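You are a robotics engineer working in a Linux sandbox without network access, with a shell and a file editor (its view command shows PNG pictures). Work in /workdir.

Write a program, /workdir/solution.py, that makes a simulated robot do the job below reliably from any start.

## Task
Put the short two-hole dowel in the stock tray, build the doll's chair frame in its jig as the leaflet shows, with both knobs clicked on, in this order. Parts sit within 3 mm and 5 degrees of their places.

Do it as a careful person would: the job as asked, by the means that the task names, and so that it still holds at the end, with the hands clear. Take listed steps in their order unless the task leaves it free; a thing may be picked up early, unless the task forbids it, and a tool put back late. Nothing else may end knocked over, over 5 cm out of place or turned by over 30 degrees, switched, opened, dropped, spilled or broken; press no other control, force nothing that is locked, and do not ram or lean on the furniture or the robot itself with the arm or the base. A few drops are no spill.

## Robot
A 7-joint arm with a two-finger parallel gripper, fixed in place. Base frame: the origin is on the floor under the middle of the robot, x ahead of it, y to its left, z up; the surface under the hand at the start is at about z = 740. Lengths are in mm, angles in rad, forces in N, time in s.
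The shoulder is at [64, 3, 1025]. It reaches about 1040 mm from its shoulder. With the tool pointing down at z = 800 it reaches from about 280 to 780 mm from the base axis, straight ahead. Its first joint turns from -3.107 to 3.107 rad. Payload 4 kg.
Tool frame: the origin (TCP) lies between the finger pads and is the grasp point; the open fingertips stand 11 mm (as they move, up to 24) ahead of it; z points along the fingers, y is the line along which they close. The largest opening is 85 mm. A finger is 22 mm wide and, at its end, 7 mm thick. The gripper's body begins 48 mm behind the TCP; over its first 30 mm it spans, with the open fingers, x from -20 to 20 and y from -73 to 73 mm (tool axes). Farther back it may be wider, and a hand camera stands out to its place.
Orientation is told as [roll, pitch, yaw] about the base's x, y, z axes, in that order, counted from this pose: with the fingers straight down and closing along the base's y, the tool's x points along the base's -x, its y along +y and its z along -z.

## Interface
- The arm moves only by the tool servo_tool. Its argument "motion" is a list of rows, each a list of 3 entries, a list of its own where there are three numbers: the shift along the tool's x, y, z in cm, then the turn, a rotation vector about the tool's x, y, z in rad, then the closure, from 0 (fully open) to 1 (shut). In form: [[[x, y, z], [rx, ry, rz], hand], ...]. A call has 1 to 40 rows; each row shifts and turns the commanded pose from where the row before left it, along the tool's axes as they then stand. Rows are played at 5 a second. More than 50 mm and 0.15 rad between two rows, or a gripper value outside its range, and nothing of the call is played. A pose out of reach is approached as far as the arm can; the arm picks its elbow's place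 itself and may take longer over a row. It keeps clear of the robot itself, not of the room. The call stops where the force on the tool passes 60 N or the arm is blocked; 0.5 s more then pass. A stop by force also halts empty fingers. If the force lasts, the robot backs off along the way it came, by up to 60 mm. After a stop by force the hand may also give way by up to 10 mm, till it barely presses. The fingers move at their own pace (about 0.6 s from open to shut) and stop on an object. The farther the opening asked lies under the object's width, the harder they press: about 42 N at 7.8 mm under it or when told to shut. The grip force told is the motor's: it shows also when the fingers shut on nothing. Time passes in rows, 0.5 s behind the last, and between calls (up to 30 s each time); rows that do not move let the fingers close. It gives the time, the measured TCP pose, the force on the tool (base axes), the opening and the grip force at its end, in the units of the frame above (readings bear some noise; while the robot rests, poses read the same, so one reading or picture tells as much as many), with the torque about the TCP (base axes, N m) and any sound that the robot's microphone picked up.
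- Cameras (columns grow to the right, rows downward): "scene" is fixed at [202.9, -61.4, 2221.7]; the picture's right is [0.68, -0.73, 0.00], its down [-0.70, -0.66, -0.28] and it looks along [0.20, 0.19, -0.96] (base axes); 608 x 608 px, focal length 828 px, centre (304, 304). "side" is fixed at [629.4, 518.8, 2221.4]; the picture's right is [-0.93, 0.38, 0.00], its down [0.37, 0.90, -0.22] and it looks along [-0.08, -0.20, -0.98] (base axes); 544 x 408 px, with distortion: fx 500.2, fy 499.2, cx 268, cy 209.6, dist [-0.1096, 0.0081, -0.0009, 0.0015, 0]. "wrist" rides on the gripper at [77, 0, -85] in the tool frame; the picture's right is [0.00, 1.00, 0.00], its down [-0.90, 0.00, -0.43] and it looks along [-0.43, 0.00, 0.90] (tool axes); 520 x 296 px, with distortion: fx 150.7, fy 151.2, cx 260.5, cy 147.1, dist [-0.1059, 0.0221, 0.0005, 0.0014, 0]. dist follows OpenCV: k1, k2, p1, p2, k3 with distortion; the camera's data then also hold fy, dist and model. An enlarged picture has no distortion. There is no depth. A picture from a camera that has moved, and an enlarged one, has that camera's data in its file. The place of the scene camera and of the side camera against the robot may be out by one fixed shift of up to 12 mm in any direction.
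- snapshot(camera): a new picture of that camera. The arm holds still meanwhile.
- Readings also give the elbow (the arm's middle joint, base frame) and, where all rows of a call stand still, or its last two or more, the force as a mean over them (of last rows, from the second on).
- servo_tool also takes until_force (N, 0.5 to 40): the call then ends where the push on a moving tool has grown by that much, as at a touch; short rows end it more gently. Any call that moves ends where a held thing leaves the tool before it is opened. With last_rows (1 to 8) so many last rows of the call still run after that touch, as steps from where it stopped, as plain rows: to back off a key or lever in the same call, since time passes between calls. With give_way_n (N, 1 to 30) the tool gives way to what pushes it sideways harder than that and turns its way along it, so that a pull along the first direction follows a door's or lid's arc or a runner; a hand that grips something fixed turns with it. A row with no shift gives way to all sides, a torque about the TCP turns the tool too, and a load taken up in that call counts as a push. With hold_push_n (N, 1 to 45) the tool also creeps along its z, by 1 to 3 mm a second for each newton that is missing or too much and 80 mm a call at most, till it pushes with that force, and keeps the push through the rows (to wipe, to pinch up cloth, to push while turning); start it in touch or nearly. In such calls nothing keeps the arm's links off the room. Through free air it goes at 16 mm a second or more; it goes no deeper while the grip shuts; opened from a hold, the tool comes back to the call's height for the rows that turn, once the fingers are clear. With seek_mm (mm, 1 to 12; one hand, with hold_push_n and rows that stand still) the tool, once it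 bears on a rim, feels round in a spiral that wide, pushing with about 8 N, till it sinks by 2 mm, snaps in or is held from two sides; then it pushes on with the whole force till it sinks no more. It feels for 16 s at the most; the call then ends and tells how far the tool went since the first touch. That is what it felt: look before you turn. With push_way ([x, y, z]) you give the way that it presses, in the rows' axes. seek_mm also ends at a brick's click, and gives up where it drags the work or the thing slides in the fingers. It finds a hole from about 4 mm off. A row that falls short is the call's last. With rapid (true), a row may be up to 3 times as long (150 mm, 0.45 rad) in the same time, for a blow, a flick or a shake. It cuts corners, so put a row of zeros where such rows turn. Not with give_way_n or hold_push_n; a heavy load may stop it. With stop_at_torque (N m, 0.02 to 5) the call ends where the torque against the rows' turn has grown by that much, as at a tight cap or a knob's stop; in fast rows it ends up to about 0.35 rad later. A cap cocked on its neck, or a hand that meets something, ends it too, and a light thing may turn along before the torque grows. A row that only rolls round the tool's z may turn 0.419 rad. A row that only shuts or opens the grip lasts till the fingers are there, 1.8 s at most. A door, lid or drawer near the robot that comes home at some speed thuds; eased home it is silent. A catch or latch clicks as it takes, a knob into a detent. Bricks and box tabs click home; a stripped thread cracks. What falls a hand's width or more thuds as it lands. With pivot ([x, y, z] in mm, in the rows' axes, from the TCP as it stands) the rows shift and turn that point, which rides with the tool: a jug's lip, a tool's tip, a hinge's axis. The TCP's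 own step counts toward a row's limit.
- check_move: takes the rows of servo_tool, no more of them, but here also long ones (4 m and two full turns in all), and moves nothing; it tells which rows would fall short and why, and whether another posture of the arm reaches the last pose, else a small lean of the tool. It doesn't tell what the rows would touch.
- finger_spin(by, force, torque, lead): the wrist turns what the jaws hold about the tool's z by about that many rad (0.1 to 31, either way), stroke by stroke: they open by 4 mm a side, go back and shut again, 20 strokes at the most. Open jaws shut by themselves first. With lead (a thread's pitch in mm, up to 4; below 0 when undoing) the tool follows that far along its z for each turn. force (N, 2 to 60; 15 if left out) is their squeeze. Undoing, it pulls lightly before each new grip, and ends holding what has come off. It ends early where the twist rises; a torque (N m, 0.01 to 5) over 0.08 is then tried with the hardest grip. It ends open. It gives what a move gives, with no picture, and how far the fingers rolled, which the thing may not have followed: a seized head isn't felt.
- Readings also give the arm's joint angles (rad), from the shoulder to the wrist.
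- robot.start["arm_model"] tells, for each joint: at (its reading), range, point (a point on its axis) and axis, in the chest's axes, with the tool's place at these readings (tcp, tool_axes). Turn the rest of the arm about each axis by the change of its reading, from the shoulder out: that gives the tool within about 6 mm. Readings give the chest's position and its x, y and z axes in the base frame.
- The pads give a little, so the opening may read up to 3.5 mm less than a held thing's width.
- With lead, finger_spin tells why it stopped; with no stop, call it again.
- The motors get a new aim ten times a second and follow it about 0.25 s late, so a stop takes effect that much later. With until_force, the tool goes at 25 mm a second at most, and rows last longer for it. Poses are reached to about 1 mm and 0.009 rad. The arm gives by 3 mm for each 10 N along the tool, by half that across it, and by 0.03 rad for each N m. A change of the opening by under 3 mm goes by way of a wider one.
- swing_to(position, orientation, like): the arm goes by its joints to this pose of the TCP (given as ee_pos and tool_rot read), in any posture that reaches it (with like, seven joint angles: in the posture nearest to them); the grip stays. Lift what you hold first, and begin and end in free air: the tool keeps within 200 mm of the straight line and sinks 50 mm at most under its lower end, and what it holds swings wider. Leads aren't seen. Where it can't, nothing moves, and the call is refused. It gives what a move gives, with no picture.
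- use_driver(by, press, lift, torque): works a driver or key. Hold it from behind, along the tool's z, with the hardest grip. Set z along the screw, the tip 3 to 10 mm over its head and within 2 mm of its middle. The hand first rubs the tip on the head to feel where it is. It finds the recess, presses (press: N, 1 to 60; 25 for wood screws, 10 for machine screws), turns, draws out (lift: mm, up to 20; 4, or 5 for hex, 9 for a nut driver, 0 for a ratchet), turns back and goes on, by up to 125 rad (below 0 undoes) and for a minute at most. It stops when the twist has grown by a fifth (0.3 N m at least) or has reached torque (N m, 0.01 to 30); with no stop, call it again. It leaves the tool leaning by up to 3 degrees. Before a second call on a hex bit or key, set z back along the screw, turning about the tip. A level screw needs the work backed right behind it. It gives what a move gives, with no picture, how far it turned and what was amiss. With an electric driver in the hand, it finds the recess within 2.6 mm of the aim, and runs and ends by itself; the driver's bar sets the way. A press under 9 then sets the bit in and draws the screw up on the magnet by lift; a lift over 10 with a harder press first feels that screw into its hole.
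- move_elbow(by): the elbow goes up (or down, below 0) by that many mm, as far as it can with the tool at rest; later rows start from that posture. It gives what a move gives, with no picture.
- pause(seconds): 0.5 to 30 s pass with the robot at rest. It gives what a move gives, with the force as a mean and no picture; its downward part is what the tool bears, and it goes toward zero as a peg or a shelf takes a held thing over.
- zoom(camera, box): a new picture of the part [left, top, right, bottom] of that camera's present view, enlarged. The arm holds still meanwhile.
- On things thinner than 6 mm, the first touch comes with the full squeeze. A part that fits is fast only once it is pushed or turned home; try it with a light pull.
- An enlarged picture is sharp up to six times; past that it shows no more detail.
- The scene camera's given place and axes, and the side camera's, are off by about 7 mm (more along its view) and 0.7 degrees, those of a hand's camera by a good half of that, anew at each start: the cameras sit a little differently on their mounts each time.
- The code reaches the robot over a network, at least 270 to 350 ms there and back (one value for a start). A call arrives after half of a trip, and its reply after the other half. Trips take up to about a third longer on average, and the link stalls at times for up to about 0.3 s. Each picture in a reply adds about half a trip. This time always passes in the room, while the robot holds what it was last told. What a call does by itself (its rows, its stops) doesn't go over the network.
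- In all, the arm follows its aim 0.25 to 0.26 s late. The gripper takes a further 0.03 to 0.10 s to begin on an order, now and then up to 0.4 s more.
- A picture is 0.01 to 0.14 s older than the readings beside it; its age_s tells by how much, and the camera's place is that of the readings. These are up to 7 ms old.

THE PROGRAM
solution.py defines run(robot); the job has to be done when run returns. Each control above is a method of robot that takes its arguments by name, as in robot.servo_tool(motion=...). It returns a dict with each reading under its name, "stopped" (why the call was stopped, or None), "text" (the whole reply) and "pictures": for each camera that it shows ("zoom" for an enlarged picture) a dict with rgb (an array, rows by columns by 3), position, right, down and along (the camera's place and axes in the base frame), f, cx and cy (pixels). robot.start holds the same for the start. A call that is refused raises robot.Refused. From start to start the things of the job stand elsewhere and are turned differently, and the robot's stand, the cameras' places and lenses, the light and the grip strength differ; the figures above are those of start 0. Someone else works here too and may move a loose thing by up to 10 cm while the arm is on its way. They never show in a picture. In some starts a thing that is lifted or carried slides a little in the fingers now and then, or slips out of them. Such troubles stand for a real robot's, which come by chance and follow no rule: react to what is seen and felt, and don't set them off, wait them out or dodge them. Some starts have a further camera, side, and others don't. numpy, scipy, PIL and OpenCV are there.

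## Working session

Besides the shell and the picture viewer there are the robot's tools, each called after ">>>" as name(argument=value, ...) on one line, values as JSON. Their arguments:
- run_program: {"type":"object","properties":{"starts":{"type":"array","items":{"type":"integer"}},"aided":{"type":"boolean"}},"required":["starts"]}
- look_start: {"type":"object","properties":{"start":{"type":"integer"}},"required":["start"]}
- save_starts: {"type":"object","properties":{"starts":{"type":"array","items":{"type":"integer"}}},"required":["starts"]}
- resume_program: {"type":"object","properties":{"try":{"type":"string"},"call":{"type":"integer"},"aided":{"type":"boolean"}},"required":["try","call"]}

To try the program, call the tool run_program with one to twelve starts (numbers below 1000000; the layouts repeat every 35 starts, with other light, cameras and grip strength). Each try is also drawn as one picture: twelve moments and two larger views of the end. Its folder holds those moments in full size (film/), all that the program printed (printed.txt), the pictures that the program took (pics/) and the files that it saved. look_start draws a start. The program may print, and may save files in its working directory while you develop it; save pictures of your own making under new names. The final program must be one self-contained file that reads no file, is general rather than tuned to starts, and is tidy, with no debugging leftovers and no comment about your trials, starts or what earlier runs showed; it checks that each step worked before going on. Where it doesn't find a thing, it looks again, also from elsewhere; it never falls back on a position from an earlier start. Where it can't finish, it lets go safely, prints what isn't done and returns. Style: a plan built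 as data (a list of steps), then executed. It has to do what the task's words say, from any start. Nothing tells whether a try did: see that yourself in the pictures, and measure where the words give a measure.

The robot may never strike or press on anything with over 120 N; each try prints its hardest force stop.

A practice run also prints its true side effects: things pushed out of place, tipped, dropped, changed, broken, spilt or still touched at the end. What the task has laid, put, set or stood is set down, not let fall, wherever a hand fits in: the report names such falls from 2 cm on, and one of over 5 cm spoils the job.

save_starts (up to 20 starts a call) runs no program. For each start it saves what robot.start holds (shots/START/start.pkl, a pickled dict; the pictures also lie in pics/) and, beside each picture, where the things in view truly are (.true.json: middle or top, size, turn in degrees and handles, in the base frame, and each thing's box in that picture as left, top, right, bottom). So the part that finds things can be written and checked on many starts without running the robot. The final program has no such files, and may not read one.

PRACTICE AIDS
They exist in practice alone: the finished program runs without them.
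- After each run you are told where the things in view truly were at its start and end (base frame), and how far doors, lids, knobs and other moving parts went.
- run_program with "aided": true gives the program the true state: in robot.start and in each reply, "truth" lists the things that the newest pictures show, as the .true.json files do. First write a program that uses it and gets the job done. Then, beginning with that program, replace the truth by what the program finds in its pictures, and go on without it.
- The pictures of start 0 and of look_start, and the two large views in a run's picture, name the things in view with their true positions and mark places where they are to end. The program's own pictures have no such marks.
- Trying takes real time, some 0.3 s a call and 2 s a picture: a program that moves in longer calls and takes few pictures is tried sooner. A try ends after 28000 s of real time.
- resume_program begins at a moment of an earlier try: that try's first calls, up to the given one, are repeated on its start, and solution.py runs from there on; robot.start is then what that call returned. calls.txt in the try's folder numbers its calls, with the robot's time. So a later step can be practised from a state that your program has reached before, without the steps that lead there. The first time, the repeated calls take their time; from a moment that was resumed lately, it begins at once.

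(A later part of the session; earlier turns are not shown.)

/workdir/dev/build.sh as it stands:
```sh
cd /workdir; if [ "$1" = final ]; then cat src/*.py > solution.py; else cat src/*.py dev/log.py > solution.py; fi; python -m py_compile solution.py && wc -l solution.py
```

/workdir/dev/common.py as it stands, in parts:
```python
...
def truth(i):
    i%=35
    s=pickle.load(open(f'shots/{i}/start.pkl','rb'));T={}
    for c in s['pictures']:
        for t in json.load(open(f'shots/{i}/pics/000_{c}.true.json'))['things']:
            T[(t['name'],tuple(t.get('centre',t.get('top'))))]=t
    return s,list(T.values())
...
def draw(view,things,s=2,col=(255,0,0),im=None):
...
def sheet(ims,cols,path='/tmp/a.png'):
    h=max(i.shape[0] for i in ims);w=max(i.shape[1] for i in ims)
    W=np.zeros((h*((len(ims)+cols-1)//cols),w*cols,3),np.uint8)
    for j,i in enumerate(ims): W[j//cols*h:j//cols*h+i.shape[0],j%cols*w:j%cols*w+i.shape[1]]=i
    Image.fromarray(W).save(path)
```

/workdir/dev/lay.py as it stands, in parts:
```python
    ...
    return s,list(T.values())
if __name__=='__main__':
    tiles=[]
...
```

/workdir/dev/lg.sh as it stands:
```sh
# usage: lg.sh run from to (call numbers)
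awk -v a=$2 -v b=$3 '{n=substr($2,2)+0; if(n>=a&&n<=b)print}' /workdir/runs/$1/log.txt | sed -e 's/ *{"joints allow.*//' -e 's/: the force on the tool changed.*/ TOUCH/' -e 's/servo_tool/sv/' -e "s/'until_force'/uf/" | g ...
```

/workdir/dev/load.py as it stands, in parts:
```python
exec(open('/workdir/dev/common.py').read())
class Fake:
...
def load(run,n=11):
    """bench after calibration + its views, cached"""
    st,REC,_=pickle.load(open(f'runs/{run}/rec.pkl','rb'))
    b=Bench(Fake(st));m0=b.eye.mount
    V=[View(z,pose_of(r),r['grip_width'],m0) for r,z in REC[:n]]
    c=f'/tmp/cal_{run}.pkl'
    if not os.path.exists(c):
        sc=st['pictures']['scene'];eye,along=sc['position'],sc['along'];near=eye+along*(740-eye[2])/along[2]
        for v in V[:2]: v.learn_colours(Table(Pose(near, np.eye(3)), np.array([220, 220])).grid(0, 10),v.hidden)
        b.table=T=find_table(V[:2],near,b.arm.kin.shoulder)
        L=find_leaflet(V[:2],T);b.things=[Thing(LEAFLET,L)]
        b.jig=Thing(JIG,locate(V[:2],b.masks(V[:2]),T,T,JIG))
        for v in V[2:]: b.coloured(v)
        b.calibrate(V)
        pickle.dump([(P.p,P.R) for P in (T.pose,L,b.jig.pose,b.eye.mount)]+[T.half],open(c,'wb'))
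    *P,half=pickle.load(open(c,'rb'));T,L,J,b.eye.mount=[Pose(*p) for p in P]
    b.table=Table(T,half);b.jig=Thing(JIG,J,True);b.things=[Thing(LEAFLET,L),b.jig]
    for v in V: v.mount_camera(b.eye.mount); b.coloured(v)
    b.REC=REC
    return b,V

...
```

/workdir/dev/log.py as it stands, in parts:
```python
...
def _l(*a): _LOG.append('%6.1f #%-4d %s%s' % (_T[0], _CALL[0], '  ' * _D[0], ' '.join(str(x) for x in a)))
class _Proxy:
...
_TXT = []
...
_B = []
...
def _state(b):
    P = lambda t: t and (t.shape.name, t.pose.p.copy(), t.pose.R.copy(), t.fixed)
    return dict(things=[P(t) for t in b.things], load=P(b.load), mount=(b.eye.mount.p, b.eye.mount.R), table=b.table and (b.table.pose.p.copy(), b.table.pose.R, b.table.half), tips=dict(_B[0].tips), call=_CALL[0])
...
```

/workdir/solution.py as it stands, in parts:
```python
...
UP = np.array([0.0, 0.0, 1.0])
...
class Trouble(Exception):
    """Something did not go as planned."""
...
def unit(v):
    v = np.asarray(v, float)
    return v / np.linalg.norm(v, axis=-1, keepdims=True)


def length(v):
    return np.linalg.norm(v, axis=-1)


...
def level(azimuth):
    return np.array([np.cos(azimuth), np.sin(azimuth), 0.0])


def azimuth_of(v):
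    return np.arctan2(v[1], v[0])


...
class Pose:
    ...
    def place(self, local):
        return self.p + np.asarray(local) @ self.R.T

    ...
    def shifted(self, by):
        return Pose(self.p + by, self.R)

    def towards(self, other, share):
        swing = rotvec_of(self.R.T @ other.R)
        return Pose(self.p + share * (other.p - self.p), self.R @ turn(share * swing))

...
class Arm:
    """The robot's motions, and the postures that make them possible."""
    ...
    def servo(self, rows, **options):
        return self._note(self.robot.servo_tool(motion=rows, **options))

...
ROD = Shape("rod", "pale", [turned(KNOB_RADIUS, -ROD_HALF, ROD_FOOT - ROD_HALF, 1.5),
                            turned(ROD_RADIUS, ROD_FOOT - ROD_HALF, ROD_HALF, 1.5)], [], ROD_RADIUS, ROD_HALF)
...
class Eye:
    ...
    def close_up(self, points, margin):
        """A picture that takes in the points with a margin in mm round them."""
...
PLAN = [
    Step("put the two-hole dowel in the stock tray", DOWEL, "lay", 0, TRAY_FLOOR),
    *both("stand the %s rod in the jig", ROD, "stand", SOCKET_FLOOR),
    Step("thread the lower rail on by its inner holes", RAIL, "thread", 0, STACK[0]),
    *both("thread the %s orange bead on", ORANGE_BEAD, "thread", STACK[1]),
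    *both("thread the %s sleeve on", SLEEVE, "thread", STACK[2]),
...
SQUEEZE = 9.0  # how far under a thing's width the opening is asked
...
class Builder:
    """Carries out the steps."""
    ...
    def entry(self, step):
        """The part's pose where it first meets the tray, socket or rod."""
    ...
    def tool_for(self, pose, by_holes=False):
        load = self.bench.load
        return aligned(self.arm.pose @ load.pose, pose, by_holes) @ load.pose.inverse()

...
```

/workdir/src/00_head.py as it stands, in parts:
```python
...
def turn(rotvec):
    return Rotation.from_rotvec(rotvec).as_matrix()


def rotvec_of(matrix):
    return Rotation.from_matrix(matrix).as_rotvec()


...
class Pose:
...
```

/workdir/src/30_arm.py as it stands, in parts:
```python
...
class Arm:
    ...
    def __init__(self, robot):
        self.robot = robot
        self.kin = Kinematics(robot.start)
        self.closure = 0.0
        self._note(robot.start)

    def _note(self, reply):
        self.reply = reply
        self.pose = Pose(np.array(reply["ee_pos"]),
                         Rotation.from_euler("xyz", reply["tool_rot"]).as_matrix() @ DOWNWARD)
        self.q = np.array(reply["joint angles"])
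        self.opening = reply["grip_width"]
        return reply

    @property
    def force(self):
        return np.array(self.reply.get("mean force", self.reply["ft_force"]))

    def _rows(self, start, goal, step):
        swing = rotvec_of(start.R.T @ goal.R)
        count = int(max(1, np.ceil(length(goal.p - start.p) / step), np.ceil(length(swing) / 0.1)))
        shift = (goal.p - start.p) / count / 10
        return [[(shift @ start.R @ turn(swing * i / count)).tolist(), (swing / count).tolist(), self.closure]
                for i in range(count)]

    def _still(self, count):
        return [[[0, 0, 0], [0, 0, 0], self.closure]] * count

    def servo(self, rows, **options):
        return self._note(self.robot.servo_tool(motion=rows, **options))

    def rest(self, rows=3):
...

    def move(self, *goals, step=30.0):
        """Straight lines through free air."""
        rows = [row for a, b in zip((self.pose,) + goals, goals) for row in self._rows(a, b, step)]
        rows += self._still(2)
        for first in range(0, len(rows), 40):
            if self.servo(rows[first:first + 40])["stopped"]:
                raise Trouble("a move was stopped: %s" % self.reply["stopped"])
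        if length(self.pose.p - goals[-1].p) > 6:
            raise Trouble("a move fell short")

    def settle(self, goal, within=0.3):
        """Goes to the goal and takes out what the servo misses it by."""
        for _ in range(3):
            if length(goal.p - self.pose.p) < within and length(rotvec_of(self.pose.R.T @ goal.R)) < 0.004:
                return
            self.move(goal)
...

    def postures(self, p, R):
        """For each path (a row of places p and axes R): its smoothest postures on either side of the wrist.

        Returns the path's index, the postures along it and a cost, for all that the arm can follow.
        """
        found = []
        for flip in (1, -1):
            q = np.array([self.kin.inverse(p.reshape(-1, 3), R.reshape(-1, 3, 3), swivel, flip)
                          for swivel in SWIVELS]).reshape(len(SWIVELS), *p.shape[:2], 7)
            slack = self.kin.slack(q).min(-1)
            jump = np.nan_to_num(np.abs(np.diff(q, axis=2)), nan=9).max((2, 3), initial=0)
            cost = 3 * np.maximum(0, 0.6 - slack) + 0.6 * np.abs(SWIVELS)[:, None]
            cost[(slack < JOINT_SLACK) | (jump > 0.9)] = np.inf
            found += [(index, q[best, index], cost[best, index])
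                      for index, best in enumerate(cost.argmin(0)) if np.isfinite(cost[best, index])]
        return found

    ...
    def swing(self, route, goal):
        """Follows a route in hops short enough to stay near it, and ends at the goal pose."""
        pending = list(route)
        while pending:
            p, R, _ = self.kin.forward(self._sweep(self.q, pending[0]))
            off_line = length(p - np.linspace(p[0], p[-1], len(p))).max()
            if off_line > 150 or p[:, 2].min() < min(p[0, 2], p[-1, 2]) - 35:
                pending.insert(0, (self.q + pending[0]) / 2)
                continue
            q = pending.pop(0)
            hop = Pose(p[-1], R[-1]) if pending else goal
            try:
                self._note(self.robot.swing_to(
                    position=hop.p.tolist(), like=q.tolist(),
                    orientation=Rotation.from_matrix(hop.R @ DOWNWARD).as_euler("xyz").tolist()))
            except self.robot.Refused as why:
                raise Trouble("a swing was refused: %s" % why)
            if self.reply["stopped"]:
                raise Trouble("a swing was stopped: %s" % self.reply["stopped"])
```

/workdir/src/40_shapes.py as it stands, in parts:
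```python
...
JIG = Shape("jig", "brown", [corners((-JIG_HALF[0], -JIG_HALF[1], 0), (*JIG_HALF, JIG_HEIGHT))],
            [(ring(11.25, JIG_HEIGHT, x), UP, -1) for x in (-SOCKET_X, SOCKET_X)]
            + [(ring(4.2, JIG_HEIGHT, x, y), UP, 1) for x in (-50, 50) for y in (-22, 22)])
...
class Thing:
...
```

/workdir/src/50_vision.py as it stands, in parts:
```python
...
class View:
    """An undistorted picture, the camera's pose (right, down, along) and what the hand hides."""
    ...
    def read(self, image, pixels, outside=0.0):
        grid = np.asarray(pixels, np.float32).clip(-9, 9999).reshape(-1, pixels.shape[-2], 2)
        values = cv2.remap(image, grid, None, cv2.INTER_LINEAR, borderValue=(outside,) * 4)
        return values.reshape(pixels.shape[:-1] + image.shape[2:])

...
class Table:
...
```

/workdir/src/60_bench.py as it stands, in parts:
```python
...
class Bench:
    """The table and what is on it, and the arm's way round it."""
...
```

```bash
cd /workdir; cat > dev/recs.py <<'EOF'
exec(open('/workdir/dev/common.py').read())
SH={s.name:s for s in list(globals().values()) if isinstance(s,Shape)}
class Fake:
    def __init__(s,st): s.start=st
_C={}
def recs(run):
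    if run not in _C: _C[run]=pickle.load(open(f'runs/{run}/rec.pkl','rb'))
    return _C[run]
def at(run,i):
    """bench and view as they were at picture i"""
    st,R,_=recs(run); r,z,S,T=R[i]
    b=Bench(Fake(st)); b.eye.mount=Pose(*S['mount']); b.arm._note(r)
    mk=lambda t: t and Thing(SH[t[0]],Pose(t[1],t[2]),t[3])
    b.things=[mk(t) for t in S['things']]; b.load=mk(S['load']); b.tips=S['tips']; b.truth=T; b.headroom=795
    if S['table']: b.table=Table(Pose(*S['table'][:2]),S['table'][2]); b.jig=[t for t in b.things if t.shape is JIG][0]
    return b,View(z,b.arm.pose,b.arm.opening,b.eye.mount)
def believed(b): return b.things+([Thing(b.load.shape,b.arm.pose@b.load.pose)] if b.load else [])
if __name__=='__main__' and sys.argv[0].endswith('recs.py'):
    run=sys.argv[1]; ims=[]; s=float(os.environ.get('S',1))
    for i in sys.argv[2:]:
        b,v=at(run,int(i)); im=draw(v,[] if os.environ.get('RAW') else believed(b),s); cv2.putText(im,i,(4,16),0,.6,(255,255,0),2); ims.append(im)
    sheet(ims,int(os.environ.get('C',2 if s>1 else 3)))
EOF
RAW=1 python dev/recs.py 011_start1 12 22 37 38 40 41 44 46 47
```

```text
(no output)
```

View /tmp/a.png

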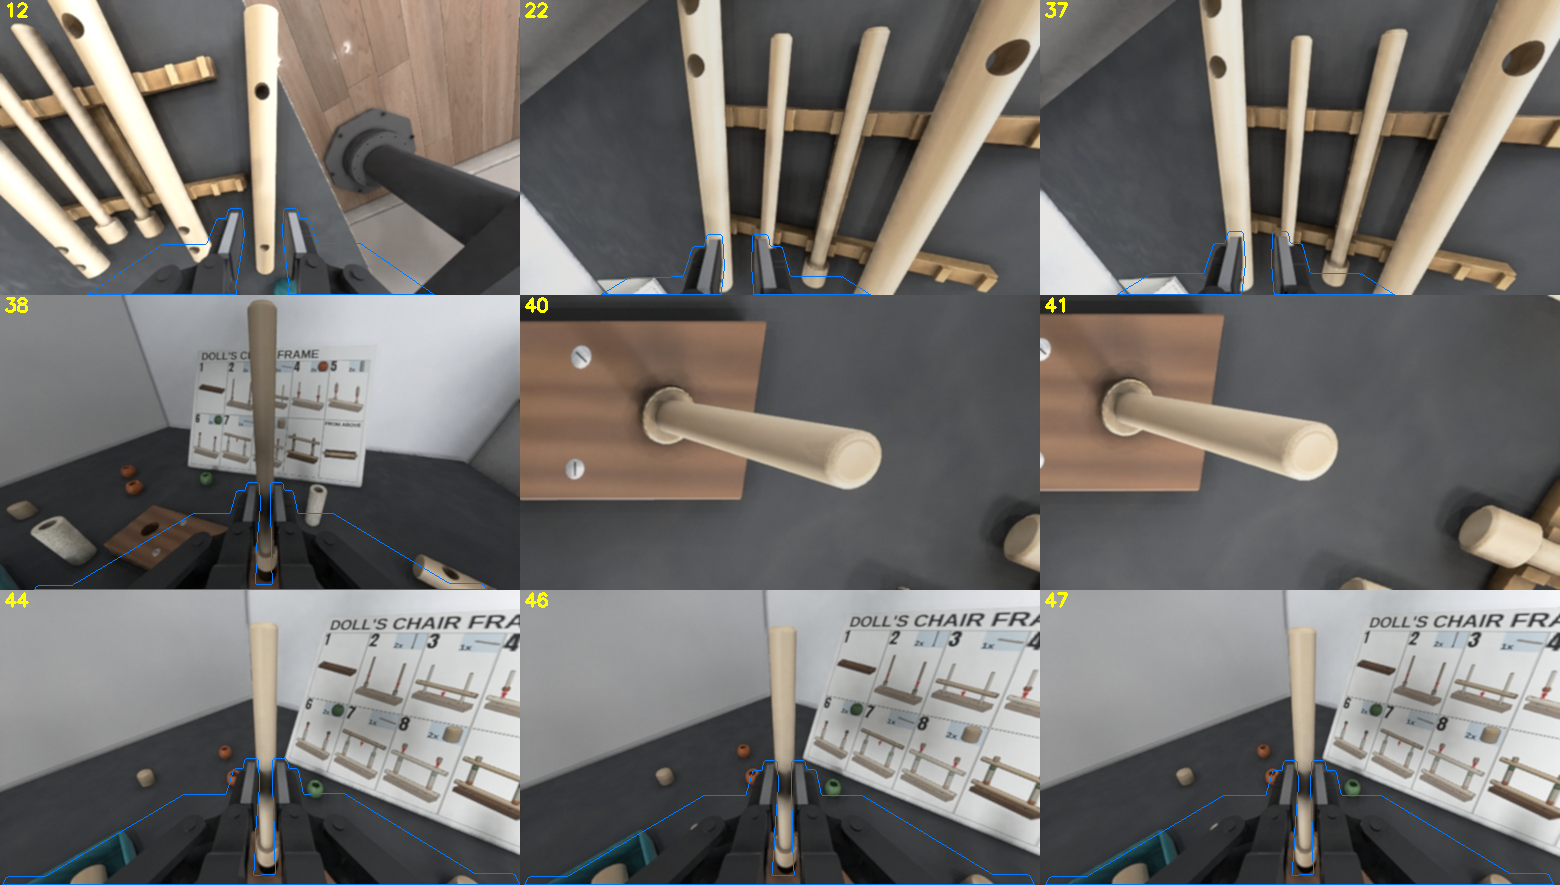

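```bash
cd /workdir; grep -n 'zoom rec' runs/011_start1/log.txt | awk '{print $3,$NF}' | sed -n 49,66p | tr '\n' ' '; S=1.5 C=2 python dev/recs.py 011_start1 51 52 54 55 56 57; python - <<'EOF'
exec(open('/workdir/dev/recs.py').read())
for i in (51,52,55,56,57,58):
    b,v=at('011_start1',i); print(i,b.tips,[(t['name'][:6],t.get('centre'),t.get('turned',t.get('yaw_deg'))) for t in b.truth if t['name'] in('knobbed rod','four-hole rail')])
print(b.truth[0])
EOF
```

```text
#224 48 #237 49 #238 50 #239 51 #243 52 #244 53 #259 54 #266 55 #271 56 #276 57 #283 58 #294 59 #295 60 #296 61 #301 62 #302 63 #317 64 #329 65 51 {-1: array([627.3 , 220.93, 948.05]), 1: array([503.59, 344.88, 948.05])} [('knobbe', [503.0, 345.0, 847.0], None), ('four-h', [709.0, -49.0, 765.0], None), ('knobbe', [627.0, 221.0, 847.0], None), ('four-h', [846.0, 18.0, 765.0], None)]
52 {-1: array([627.43, 220.88, 948.05]), 1: array([503.59, 344.88, 948.05])} [('knobbe', [503.0, 345.0, 847.0], None), ('four-h', [709.0, -49.0, 765.0], None), ('knobbe', [627.0, 221.0, 847.0], None), ('four-h', [846.0, 18.0, 765.0], None)]
55 {-1: array([627.43, 220.88, 948.05]), 1: array([503.59, 344.88, 948.05])} [('knobbe', [501.0, 350.0, 867.0], None), ('four-h', [563.0, 284.0, 975.0], None), ('knobbe', [625.0, 223.0, 867.0], None), ('four-h', [846.0, 18.0, 765.0], None)]
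56 {-1: array([627.43, 220.88, 948.05]), 1: array([503.59, 344.88, 948.05])} [('knobbe', [498.0, 224.0, 749.0], None), ('four-h', [565.0, 284.0, 973.0], None), ('knobbe', [624.0, 226.0, 867.0], None), ('four-h', [846.0, 18.0, 765.0], None)]
57 {-1: array([627.43, 220.88, 948.05]), 1: array([503.59, 344.88, 948.05])} [('knobbe', [498.0, 224.0, 749.0], None), ('four-h', [566.0, 284.0, 972.0], None), ('knobbe', [627.0, 223.0, 867.0], None), ('four-h', [846.0, 18.0, 765.0], None)]
58 {-1: array([627.43, 220.88, 948.05]), 1: array([503.59, 344.88, 948.05])} [('knobbe', [498.0, 224.0, 749.0], None), ('four-h', [565.0, 284.0, 973.0], None), ('knobbe', [629.0, 220.0, 867.0], None), ('four-h', [846.0, 18.0, 765.0], None)]
{'name': 'short two-hole dowel', 'centre': [402.0, 248.0, 758.0], 'size': [280.0, 25.0, 25.0], 'yaw': -51.0, 'tilt': 8, 'foot_top_z': [744.0, 772.0]}
```

View /tmp/a.png

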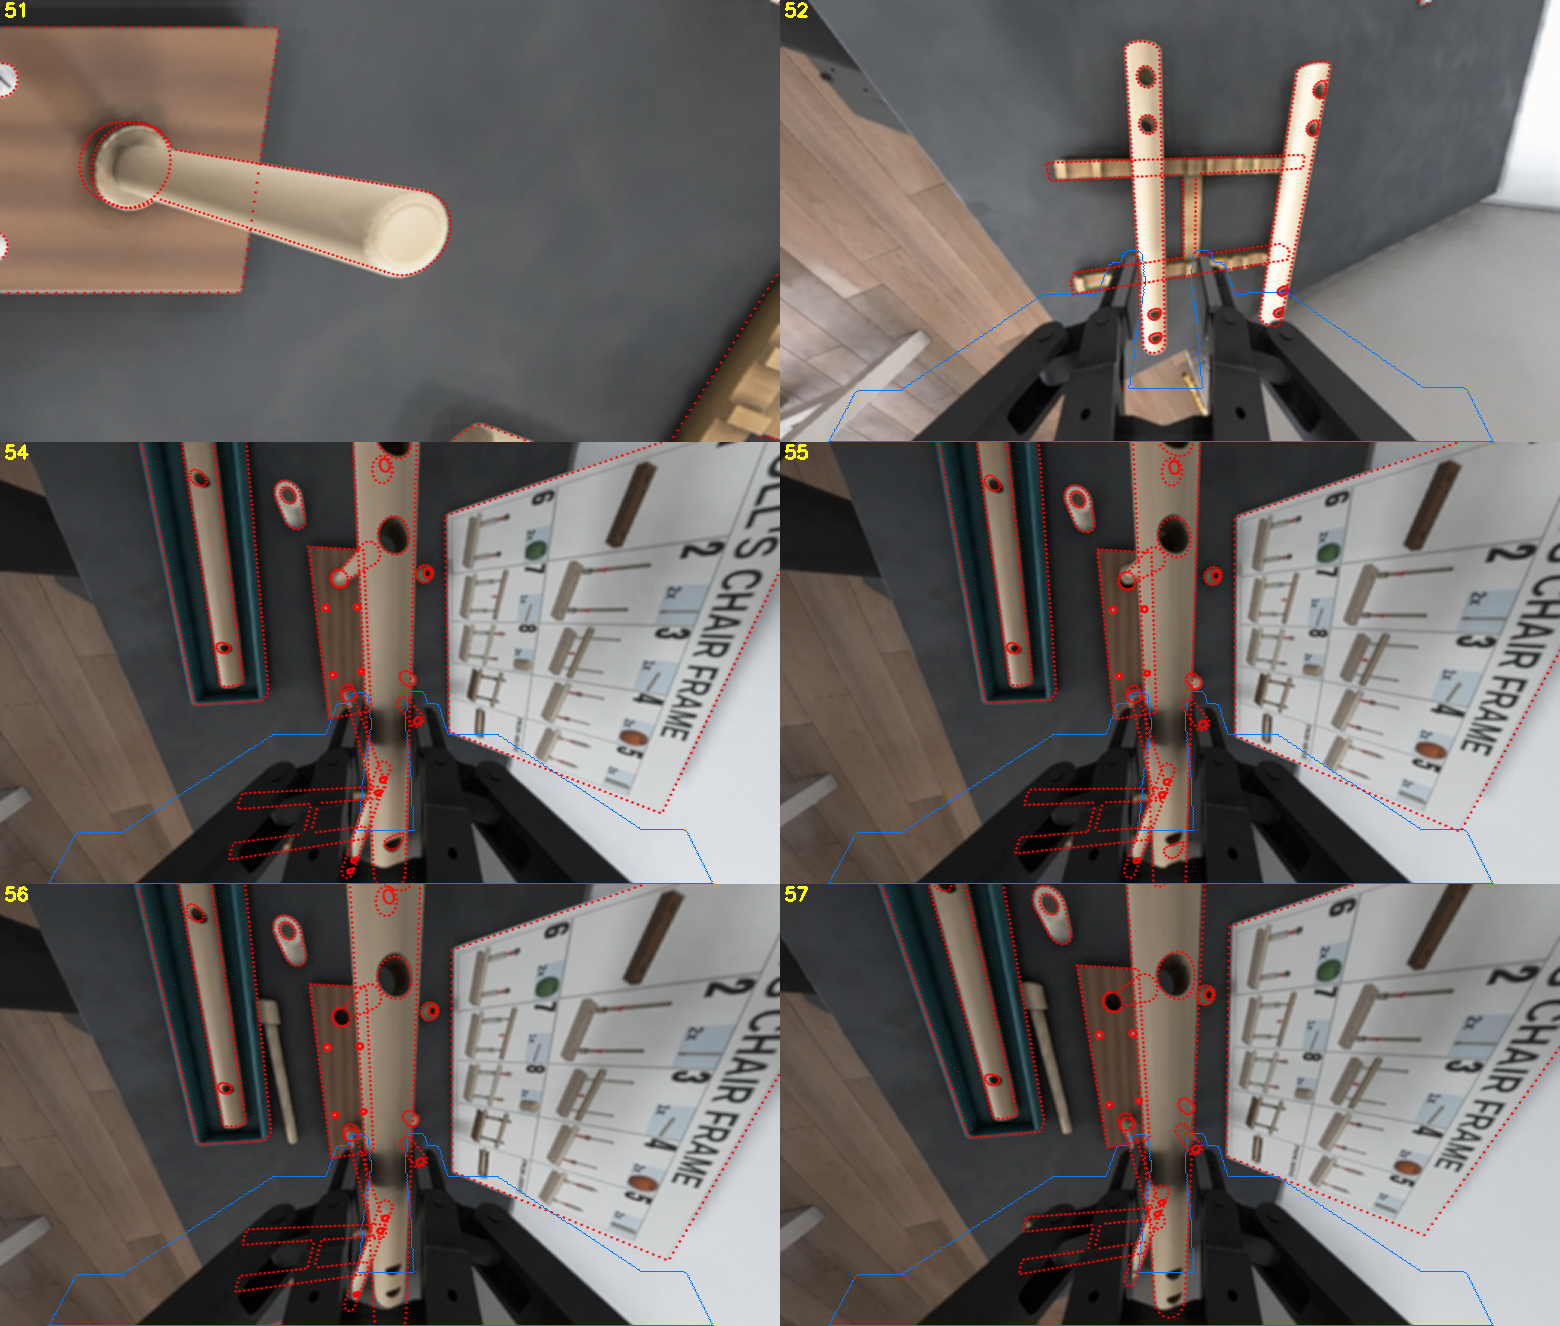

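```bash
cd /workdir
cat > dev/expA.py <<'EOF'
def run(robot):
    import pickle
    arm=Arm(robot); L=[]; rng=np.random.default_rng(0)
    def go(rows,tag,**o):
        r=arm.servo(rows,**o); L.append((tag,rows,o,arm.pose.p,arm.pose.R,arm.q,r['t']))
    Z=[[0,0,0],[0,0,0],0]
    go([Z]*3,'still')
    for size in (0.1,0.3,0.6,1,2,5):
        for k in range(8):
            d=unit(rng.normal(size=3))*size/10
            go([[d.tolist(),[0,0,0],0],Z,Z],'r%g'%size)
    for k in range(8): go([[[0,0,0.1],[0,0,0],0],Z,Z],'z1')
    for k in range(6): go([[[0,0,0.1],[0,0,0],0]]*8+[Z,Z],'z8x1')
    for k in range(6): go([[[0,0,0.1],[0,0,0],0]]*8,'z8uf',until_force=5)
    for k in range(6): go([[[0,0,-0.2],[0,0,0],0]]*8,'hp',give_way_n=3)
    for k in range(8): go([[[0,0,0],(unit(rng.normal(size=3))*0.006).tolist(),0],Z,Z],'rot')
    for k in range(4): go([Z]*3,'still')
    for c in (0.9,1.0):
        r=arm.servo([[[0,0,0],[0,0,0],c]]*3); print(c,r['grip_width'],r['gripper_force'])
    pickle.dump(L,open('L.pkl','wb'))
EOF
cat src/*.py dev/expA.py > solution.py
```

```text
(no output)
```

>>> run_program(starts=[1])

```text
start 1: the program ran to its end; ended at 150 s after 89 calls; force stops 0; side effects: none; picture: runs/012_start1/film.png
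truly, at the start (base frame, mm): short two-hole dowel middle [596.0, -39.0, 753.0], turned 105.0 degrees; stock tray inside top [399.0, 247.0, 745.0], turned -51.0 degrees; knobbed rod middle [756.0, -29.0, 758.0], turned 25.0 degrees; four-hole rail middle [709.0, -49.0, 765.0], turned -64.0 degrees; frame bead middle [429.0, 570.0, 751.0], turned -83.0 degrees; frame bead middle [110.0, 410.0, 751.0], turned 48.0 degrees; corded sleeve middle [417.0, 363.0, 774.0], turned 107.0 degrees; knobbed rod middle [802.0, -7.0, 758.0], turned 25.0 degrees; four-hole rail middle [846.0, 18.0, 765.0], turned -64.0 degrees; frame bead middle [455.0, 490.0, 751.0], turned 71.0 degrees; frame bead middle [593.0, 450.0, 751.0], turned 49.0 degrees; corded sleeve middle [735.0, 262.0, 774.0], turned 48.0 degrees; end knob middle [700.0, 304.0, 752.0], turned 130.0 degrees; end knob middle [295.0, 507.0, 752.0], turned 6.0 degrees; stock tray middle [399.0, 247.0, 755.0], turned -51.0 degrees
truly, at the end (base frame, mm): short two-hole dowel middle [596.0, -39.0, 753.0], turned 105.0 degrees; stock tray inside top [399.0, 247.0, 745.0], turned -51.0 degrees; knobbed rod middle [756.0, -29.0, 758.0], turned 25.0 degrees; four-hole rail middle [709.0, -49.0, 765.0], turned -64.0 degrees; frame bead middle [429.0, 570.0, 751.0], turned -83.0 degrees; frame bead middle [110.0, 410.0, 751.0], turned 48.0 degrees; corded sleeve middle [417.0, 363.0, 774.0], turned 107.0 degrees; knobbed rod middle [802.0, -7.0, 758.0], turned 25.0 degrees; four-hole rail middle [846.0, 18.0, 765.0], turned -64.0 degrees; frame bead middle [455.0, 490.0, 751.0], turned 71.0 degrees; frame bead middle [593.0, 450.0, 751.0], turned 49.0 degrees; corded sleeve middle [735.0, 262.0, 774.0], turned 48.0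 degrees; end knob middle [700.0, 304.0, 752.0], turned 130.0 degrees; end knob middle [295.0, 507.0, 752.0], turned 6.0 degrees; stock tray middle [399.0, 247.0, 755.0], turned -51.0 degrees; long dowel rest middle [752.0, -27.0, 748.0], turned -64.0 degrees
0.9 7.5 0.0
1.0 0.1 20.3
```

```bash
cd /workdir; python - <<'EOF'
exec(open('/workdir/dev/common.py').read())
L=pickle.load(open('runs/012_start1/L.pkl','rb'))
C=Pose(L[0][3],L[0][4])
for tag,rows,o,p,R,q,t in L:
    s=np.zeros(3)
    for d,r,_ in rows: C=C@Pose(np.array(d)*10,turn(r)); s+=C.R@np.array(d)*10
    print(tag,s.round(1),(p-C.p).round(1),(rotvec_of(R@C.R.T)*1000).round(0))
EOF
```

```text
still [0. 0. 0.] [0. 0. 0.] [0. 0. 0.]
r0.1 [-0.  -0.  -0.1] [0.  0.  0.1] [0. 0. 0.]
r0.1 [-0.  -0.1 -0.1] [0.  0.1 0.2] [0. 0. 0.]
r0.1 [-0.1  0.1  0. ] [0.1 0.  0.1] [0. 0. 0.]
r0.1 [ 0.1 -0.  -0. ] [0.  0.1 0.1] [0. 0. 0.]
r0.1 [ 0.1 -0.   0. ] [-0.1  0.1  0.1] [0. 0. 0.]
r0.1 [ 0.1 -0.1  0. ] [-0.1  0.2  0. ] [0. 0. 0.]
r0.1 [-0.   0.1  0. ] [-0.1  0.1  0. ] [0. 0. 0.]
r0.1 [-0.1 -0.  -0. ] [-0.   0.1  0. ] [0. 0. 0.]
r0.3 [-0.2  0.   0.2] [ 0.2  0.1 -0.1] [0. 0. 0.]
r0.3 [ 0.3 -0.1 -0.1] [-0.1  0.2 -0.1] [0. 0. 0.]
r0.3 [ 0.3 -0.1  0. ] [-0.3  0.3 -0.1] [0. 0. 0.]
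r0.3 [-0.2  0.1 -0.2] [-0.1  0.2  0. ] [0. 0. 0.]
r0.3 [ 0.2 -0.  -0.2] [-0.3  0.2  0.3] [0. 0. 0.]
r0.3 [-0.2 -0.2 -0.2] [-0.   0.5 -0.6] [0. 2. 0.]
r0.3 [-0.3  0.1 -0.1] [ 0.2  0.4 -0.4] [0. 0. 0.]
r0.3 [ 0.   0.2 -0.2] [ 0.2  0.2 -0.2] [0. 0. 0.]
r0.6 [-0.5  0.3 -0.1] [ 0.7 -0.1 -0.1] [0. 0. 0.]
r0.6 [ 0.5 -0.  -0.3] [-0.2  0.4 -0.2] [0. 0. 0.]
r0.6 [ 0.5  0.2 -0.2] [-0.6  0.3 -0.8] [0. 2. 0.]
r0.6 [-0.3 -0.5  0.3] [-0.1 -0.1 -0.1] [0. 0. 0.]
r0.6 [ 0.1 -0.3 -0.5] [-0.   0.2 -0.6] [0. 2. 0.]
r0.6 [0.5 0.3 0.2] [-0.  -0.1 -0.5] [0. 2. 0.]
r0.6 [-0.4  0.4 -0.2] [ 0.   0.7 -0.3] [0. 0. 0.]
r0.6 [ 0.6  0.  -0.2] [ 0.4  0.7 -0.2] [0. 2. 0.]
r1 [-0.5 -0.3 -0.8] [ 0.  -0.4 -0.1] [0. 0. 0.]
r1 [ 0.8 -0.4 -0.5] [0.3 0.3 0.3] [0. 2. 0.]
r1 [-0.   1.  -0.1] [ 0.2  0.3 -0.7] [0. 2. 0.]
r1 [ 0.5 -0.3  0.8] [ 1.  -0.1 -0.1] [0. 2. 0.]
r1 [ 0.8  0.4 -0.4] [ 0.2 -0.5  0.2] [0. 0. 0.]
r1 [-0.6 -0.3 -0.7] [ 0.6 -0.3 -0.1] [0. 2. 0.]
r1 [0.2 0.9 0.3] [ 0.3 -0.2 -0.3] [0. 0. 0.]
r1 [ 0.6  0.2 -0.8] [ 0.4 -0.1 -0.5] [0. 2. 0.]
r2 [-0.2 -0.8  1.8] [ 0.9 -0.6  0. ] [0. 0. 0.]
r2 [ 1.6  0.6 -1.1] [-0.   0.1 -0.2] [0. 2. 0.]
r2 [ 0.2 -1.5 -1.3] [ 0.2  0.6 -0.5] [0. 2. 0.]
r2 [ 1.6 -0.9 -0.8] [-0.1  0.6 -0.6] [0. 2. 0.]
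r2 [1.9 0.3 0.5] [ 0.3 -0.4 -0.3] [0. 2. 0.]
r2 [-0.9 -0.6 -1.7] [0.  0.2 0.4] [0. 0. 0.]
r2 [-0.8 -0.9 -1.6] [ 0.1 -0.1  0.1] [0. 0. 0.]
r2 [-0.9  1.  -1.4] [-0.2  0.1 -0. ] [0. 0. 0.]
r5 [-3.4  3.6 -0.3] [ 0.2 -0.3  0.6] [0. 0. 0.]
r5 [ 4.4 -0.4  2.4] [-0.3 -0.2 -0.1] [0. 2. 0.]
r5 [4.6 0.8 1.8] [-0.3  0.2 -0.1] [2. 2. 0.]
r5 [ 3.5 -3.5 -0.9] [-0.6  0.8  0. ] [0. 2. 0.]
r5 [-1.3  4.8  0. ] [-0.2  0.1  0.1] [0. 2. 0.]
r5 [-2.5  3.4 -2.8] [-0.   0.6 -0.2] [0. 0. 0.]
r5 [ 4.4  2.3 -0.6] [ 0.1  0.2 -0.5] [0. 2. 0.]
r5 [-3.1  2.7 -2.8] [ 0.7 -0.3 -0.3] [0. 0. 0.]
z1 [ 0.  0. -1.] [ 0.7 -0.3  0.7] [0. 0. 0.]
z1 [ 0.  0. -1.] [ 0.3  0.  -0.2] [0. 0. 0.]
z1 [ 0.  0. -1.] [ 0.3  0.1 -0.1] [0. 2. 0.]
z1 [ 0.  0. -1.] [ 0.1 -0.2 -0.3] [0. 2. 0.]
z1 [ 0.  0. -1.] [ 0.3 -0.1 -0.3] [0. 2. 0.]
z1 [ 0.  0. -1.] [ 0.1 -0.1 -0.2] [0. 2. 0.]
z1 [ 0.  0. -1.] [ 0.3 -0.1 -0.2] [0. 2. 0.]
z1 [ 0.  0. -1.] [ 0.3 -0.1  0.8] [0. 0. 0.]
z8x1 [ 0.  0. -8.] [ 0.4  0.1 -0.4] [0. 2. 0.]
z8x1 [ 0.  0. -8.] [ 0.4  0.5 -0. ] [0. 2. 0.]
z8x1 [ 0.  0. -8.] [0.3 0.3 0.1] [0. 2. 0.]
z8x1 [ 0.  0. -8.] [ 0.   0.3 -0.8] [0. 2. 0.]
z8x1 [ 0.  0. -8.] [ 0.3  0.4 -0.2] [0. 2. 0.]
z8x1 [ 0.  0. -8.] [-0.   0.2 -0.1] [0. 2. 0.]
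z8uf [ 0.  0. -8.] [ 0.4  0.3 -0. ] [0. 2. 0.]
z8uf [ 0.  0. -8.] [0.2 0.6 0.2] [0. 2. 0.]
z8uf [ 0.  0. -8.] [0.  0.5 0.2] [0. 2. 0.]
z8uf [ 0.  0. -8.] [ 0.3 -0.1 -0.1] [0. 2. 0.]
z8uf [ 0.  0. -8.] [-0.   0.2 -0. ] [0. 2. 0.]
z8uf [ 0.  0. -8.] [ 0.3  0.2 -0.3] [2. 0. 0.]
hp [-0.  0. 16.] [-0.3  0.1  0.5] [2. 0. 0.]
hp [-0.  0. 16.] [-0.2  0.2  0.1] [2. 0. 0.]
hp [-0.  0. 16.] [ 0.2 -0.1 -0.1] [0. 0. 0.]
hp [-0.  0. 16.] [ 0.2 -0.2 -0.2] [2. 2. 0.]
hp [-0.  0. 16.] [ 0.1 -0.4 -0. ] [2. 0. 0.]
hp [-0.  0. 16.] [-0.1 -0.4  0.1] [2. 0. 0.]
rot [0. 0. 0.] [-0.  -0.5 -0.2] [ 1.  3. -6.]
rot [0. 0. 0.] [-0.  -0.5 -0.1] [ 0.  5. -1.]
rot [0. 0. 0.] [-0.  -0.5 -0.2] [-1.  6.  2.]
rot [0. 0. 0.] [-0.  -0.5 -0.1] [-3.  4. -3.]
rot [0. 0. 0.] [-0.  -0.3  0.1] [ 2. -2. -0.]
rot [0. 0. 0.] [-0.  -0.4 -0.1] [ 4. -1. -2.]
rot [0. 0. 0.] [-0.  -0.4 -0. ] [ 3. -1.  4.]
rot [0. 0. 0.] [ 0.1 -0.4 -0. ] [ 3. -1. -2.]
still [0. 0. 0.] [-0.  -0.4 -0. ] [ 3. -1. -2.]
still [0. 0. 0.] [-0.  -0.4 -0. ] [ 3. -1. -2.]
still [0. 0. 0.] [-0.  -0.4 -0. ] [ 3. -1. -2.]
still [0. 0. 0.] [ 0.1 -0.4 -0. ] [ 3. -1. -2.]
```

```bash
cd /workdir; python - <<'EOF'
import re
s=open('src/30_arm.py').read()
s=s.replace('''        self.closure = 0.0
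        self._note(robot.start)
''','''        self.closure = 0.0
        self._note(robot.start)
        self._take_aim()
''')
s=s.replace('''    @property
    def force(self):''','''    def _take_aim(self, afresh=True):
        """Estimates the commanded pose, which the tool reaches only roughly, as a mean of readings."""
        self.readings = 1 if afresh else self.readings + 1
        self.aim = self.pose if afresh else self.aim.towards(self.pose, 1 / self.readings)

    @property
    def force(self):''')
s=s.replace('''        return self._note(self.robot.servo_tool(motion=rows, **options))
''','''        """Plays the rows, and tells why they were stopped, if they were."""
        for first in range(0, len(rows), 40):
            if self._note(self.robot.servo_tool(motion=rows[first:first + 40], **options))["stopped"]:
                self._take_aim()
                return self.reply["stopped"]
            for shift, swing, _ in rows[first:first + 40]:
                self.aim = self.aim @ Pose(10 * np.array(shift), turn(swing))
        return None
''')
a=s.index('    def move(self'); b=s.index('    def postures(')
s=s[:a]+'''    def move(self, *goals, step=30.0):
        """Straight lines through free air."""
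        rows = [row for a, b in zip((self.aim,) + goals, goals) for row in self._rows(a, b, step)]
        if self.servo(rows + self._still(2)):
            raise Trouble("a move was stopped: %s" % self.reply["stopped"])
        if length(self.pose.p - goals[-1].p) > 6:
            self._take_aim()
            raise Trouble("a move fell short")
        self._take_aim(afresh=False)

    def feel(self, goal, force, step):
        """Moves towards the goal until the push has grown by force; tells whether it touched."""
        return bool(self.servo(self._rows(self.aim, goal, step), until_force=force))

'''+s[b:]
s=s.replace('''            if self.reply["stopped"]:
                raise Trouble("a swing was stopped''','''            self._take_aim()
            if self.reply["stopped"]:
                raise Trouble("a swing was stopped''')
open('src/30_arm.py','w').write(s)
EOF
cat > dev/resume.py <<'EOF'

def resumed(robot, run, call, closure=None):
    """A Builder in the state that the run had at its last picture up to the call."""
    st, R, _ = _pk.load(open('/workdir/runs/%s/rec.pkl' % run, 'rb'))
    S = [r[2] for r in R if r[2]['call'] <= call][-1]
    now = robot.start; robot = _Proxy(robot); robot.start = st
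    B = Builder(robot); b = B.bench
    SH = {s.name: s for s in list(globals().values()) if isinstance(s, Shape)}
    mk = lambda t: t and Thing(SH[t[0]], Pose(t[1], t[2]), t[3])
    b.eye.mount = Pose(*S['mount']); b.things = [mk(t) for t in S['things']]; b.load = mk(S['load']); B.tips = S['tips']; b.headroom = 795
    b.table = Table(Pose(*S['table'][:2]), S['table'][2]); b.jig = [t for t in b.things if t.shape is JIG][0]
    b.arm._note(now); b.arm._take_aim()
    b.arm.closure = closure if closure is not None else 1 - ((2 * b.load.shape.radius - SQUEEZE) if b.load else b.arm.opening) / 85
    return B
def run(robot):
    try: main(robot)
    except Exception: print(_tb.format_exc()[-900:])
    finally:
        open('log.txt', 'w').write('\n'.join(_LOG) + '\n')
        open('texts.txt', 'w').write('\n'.join('#%d %s' % t for t in _TXT) + '\n')
        _pk.dump((_B[0].arm.robot.start, _REC, _state(_B[0].bench)), open('rec.pkl', 'wb'))
EOF
cat > dev/expB.py <<'EOF'
def main(robot):
    B=resumed(robot,'011_start1',197); arm=B.arm; b=B.bench; st=PLAN[2]
    def pics():
        P=arm.pose@b.load.pose
        b.eye.close_up(P.place(np.vstack(ROD.hulls)),8)
        b.eye.close_up(P.place([(0,0,-125),(0,0,-70)]),14)
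    pics()
    T=B.tool_for(B.entry(st)); X,Y=level(azimuth_of(T.axis)),T.R[:,1]
    for dx,dy in ((0,0),(1.2,0),(-1.2,0),(0,1.2),(0,-1.2)):
        o=dx*X+dy*Y; _l('== plain',dx,dy,X,Y)
        arm.move(T.shifted(o+4*UP))
        for d in (1,2.5,4,6):
            arm.servo(arm._rows(arm.aim,T.shifted(o-d*UP),1)+arm._still(3)); _l('   depth',d,'F',np.array([arm.force@X,arm.force@Y,arm.force[2]]),'T',np.array(arm.reply['wrist_torque'])*100,'z',round(T.p[2]-arm.pose.p[2],1))
            if arm.force[2]>11: break
        arm.move(T.shifted(o+4*UP),T.shifted(16*UP)); pics()
    for dx,dy in ((0,2.5),(2.5,0),(-2.5,-1)):
        o=dx*X+dy*Y; _l('== seek',dx,dy)
        arm.move(T.shifted(o+2*UP))
        arm.servo(arm._still(5),hold_push_n=8,seek_mm=4,push_way=(-UP@arm.aim.R).tolist()); _TXT.append((_CALL[0],arm.reply['text']))
        arm._take_aim(); _l('   at',np.array([(arm.pose.p-T.p)@w for w in (X,Y,UP)]))
        arm.move(arm.aim.shifted(25*UP),T.shifted(16*UP),step=5); pics()
EOF
cat src/*.py dev/log.py dev/resume.py dev/expB.py > solution.py; sed -n 195,199p runs/011_start1/calls.txt
```

```text
195 499.4 s servo_tool
196 501.4 s servo_tool
197 501.8 s zoom
198 503.5 s servo_tool
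199 504.9 s servo_tool
```

>>> resume_program(try="011_start1", call=196)

```text
start 1: the program ran to its end; ended at 616 s after 57 calls; force stops 0; side effects: frame rod0 is still touched; picture: runs/013_start1/film.png
truly, at the start (base frame, mm): short two-hole dowel middle [596.0, -39.0, 753.0], turned 105.0 degrees; stock tray inside top [399.0, 247.0, 745.0], turned -51.0 degrees; knobbed rod middle [756.0, -29.0, 758.0], turned 25.0 degrees; four-hole rail middle [709.0, -49.0, 765.0], turned -64.0 degrees; frame bead middle [429.0, 570.0, 751.0], turned -83.0 degrees; frame bead middle [110.0, 410.0, 751.0], turned 48.0 degrees; corded sleeve middle [417.0, 363.0, 774.0], turned 107.0 degrees; knobbed rod middle [802.0, -7.0, 758.0], turned 25.0 degrees; four-hole rail middle [846.0, 18.0, 765.0], turned -64.0 degrees; frame bead middle [455.0, 490.0, 751.0], turned 71.0 degrees; frame bead middle [593.0, 450.0, 751.0], turned 49.0 degrees; corded sleeve middle [735.0, 262.0, 774.0], turned 48.0 degrees; end knob middle [700.0, 304.0, 752.0], turned 130.0 degrees; end knob middle [295.0, 507.0, 752.0], turned 6.0 degrees; stock tray middle [399.0, 247.0, 755.0], turned -51.0 degrees
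truly, at the end (base frame, mm): short two-hole dowel middle [400.0, 246.0, 758.0], turned -50.0 degrees; stock tray inside top [399.0, 247.0, 745.0], turned -51.0 degrees; knobbed rod middle [504.0, 342.0, 883.0], turned 112.0 degrees; four-hole rail middle [709.0, -49.0, 765.0], turned -64.0 degrees; frame bead middle [429.0, 570.0, 751.0], turned -83.0 degrees; frame bead middle [110.0, 410.0, 751.0], turned 48.0 degrees; corded sleeve middle [417.0, 363.0, 774.0], turned 107.0 degrees; knobbed rod middle [628.0, 221.0, 847.0], turned 40.0 degrees; four-hole rail middle [846.0, 18.0, 765.0], turned -64.0 degrees; frame bead middle [455.0, 490.0, 751.0], turned 71.0 degrees; frame bead middle [593.0, 450.0, 751.0], turned 49.0 degrees; corded sleeve middle [735.0, 262.0, 774.0], turned 48.0 degrees; end knob middle [700.0, 304.0, 752.0], turned 130.0 degrees; end knob middle [295.0, 507.0, 752.0], turned 6.0 degrees; stock tray middle [399.0, 247.0, 755.0], turned -51.0 degrees; chair frame leaflet middle [781.0, 483.0, 873.0], turned -39.0 degrees
```

```bash
cd /workdir; grep -v 'zoom\|servo_tool' runs/013_start1/log.txt | cut -c1-150; grep -v '^ee_pos\|^tool_rot\|^joint\|^elbow\|^chest\|^grip' runs/013_start1/texts.txt | head -30; C=4 S=0.75 python dev/recs.py 013_start1 0 1 2 3 6 7 10 11 12 13 16 17
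```

```text
   0.0 #2    == plain 0 0 [0.1 1.  0. ] [ 1.  -0.1 -0. ]
 499.8 #4       depth 1 F [-0.5  0.3 -0.1] T [-1. -1.  0.] z 0.9
 501.6 #5       depth 2.5 F [-0.  -0.2  1.2] T [ 0. -1.  3.] z 1.7
 503.5 #6       depth 4 F [-0.3 -0.7  2.7] T [7. 7. 2.] z 1.9
 505.3 #7       depth 6 F [-0.5 -0.8 -0.3] T [-3. 10.  3.] z 5.7
 507.0 #10   == plain 1.2 0 [0.1 1.  0. ] [ 1.  -0.1 -0. ]
 512.1 #12      depth 1 F [0.1 0.3 0.1] T [-2. -2.  1.] z -0.3
 514.0 #13      depth 2.5 F [-0.7 -0.4  2.3] T [1. 2. 3.] z 1.2
 515.8 #14      depth 4 F [-1.5 -0.8  4.5] T [-8.  3.  0.] z 1.7
 517.9 #15      depth 6 F [-1.5 -0.8  6.5] T [1. 6. 1.] z 2.0
 519.5 #18   == plain -1.2 0 [0.1 1.  0. ] [ 1.  -0.1 -0. ]
 524.6 #20      depth 1 F [-0.   0.2 -0.2] T [ 2. -2. -1.] z 0.6
 526.5 #21      depth 2.5 F [ 0.  -0.8  1.4] T [8. 5. 0.] z 1.8
 528.3 #22      depth 4 F [ 0.5 -0.6  2.2] T [4. 3. 3.] z 4.3
 530.2 #23      depth 6 F [ 0.1 -0.4  0.1] T [ 3.  5. -3.] z 5.5
 531.9 #26   == plain 0 1.2 [0.1 1.  0. ] [ 1.  -0.1 -0. ]
 537.0 #28      depth 1 F [-0.2 -0.   0. ] T [ 1. -3.  0.] z 1.0
 538.9 #29      depth 2.5 F [-0.1 -0.4  2.5] T [2. 4. 0.] z 1.5
 540.7 #30      depth 4 F [-0.7 -0.8  4.4] T [0. 4. 0.] z 1.6
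 542.8 #31      depth 6 F [-1.4 -1.2  7.4] T [ 4. 11.  3.] z 1.9
 544.4 #34   == plain 0 -1.2 [0.1 1.  0. ] [ 1.  -0.1 -0. ]
 549.5 #36      depth 1 F [ 0.2  0.1 -0.3] T [ 2.  2. -3.] z 0.6
 551.4 #37      depth 2.5 F [-0.1  0.1 -0.2] T [ 0. -3. -1.] z 2.0
 553.2 #38      depth 4 F [ 0.5  0.5 -0.1] T [-2. -1.  0.] z 3.0
 555.1 #39      depth 6 F [ 0.1 -0.1 -0.1] T [-3.  1. -2.] z 5.3
 556.8 #42   == seek 0 2.5
 565.0 #44      at [  1.    1.7 -20.4]
 567.8 #47   == seek 2.5 0
 589.0 #49      at [  2.9   0.7 -23.1]
 591.8 #52   == seek -2.5 -1
 612.0 #54      at [-3.2 -1.9 -5.3]
#44 t: 565.0
ft_force: [-0.4, -0.8, 0.1]
mean force: [-0.84, -0.41, 5.14]
wrist_torque: [-0.01, -0.01, 0.01]
the tool went since the first touch: [-0.9, -0.3, -19.7]
stopped in row 5: it sank and bears again, or is held from two sides; the commanded pose is now the measured one
#44 t: 565.0
ft_force: [-0.4, -0.8, 0.1]
mean force: [-0.84, -0.41, 5.14]
wrist_torque: [-0.01, -0.01, 0.01]
the tool went since the first touch: [-0.9, -0.3, -19.7]
stopped in row 5: it sank and bears again, or is held from two sides; the commanded pose is now the measured one
#49 t: 589.0
ft_force: [0.4, 0.0, 9.3]
mean force: [-0.65, -0.02, 7.07]
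wrist_torque: [0.14, -0.07, 0.02]
the tool went since the first touch: [0.4, -0.2, -2.6]
#49 t: 589.0
ft_force: [0.4, 0.0, 9.3]
mean force: [-0.65, -0.02, 7.07]
wrist_torque: [0.14, -0.07, 0.02]
the tool went since the first touch: [0.4, -0.2, -2.6]
#54 t: 612.0
ft_force: [-0.6, 0.7, 7.2]
mean force: [-0.35, 0.43, 7.59]
wrist_torque: [0.26, 0.16, 0.02]
the tool went since the first touch: [0.0, -0.5, -2.5]
#54 t: 612.0
ft_force: [-0.6, 0.7, 7.2]
mean force: [-0.35, 0.43, 7.59]
```

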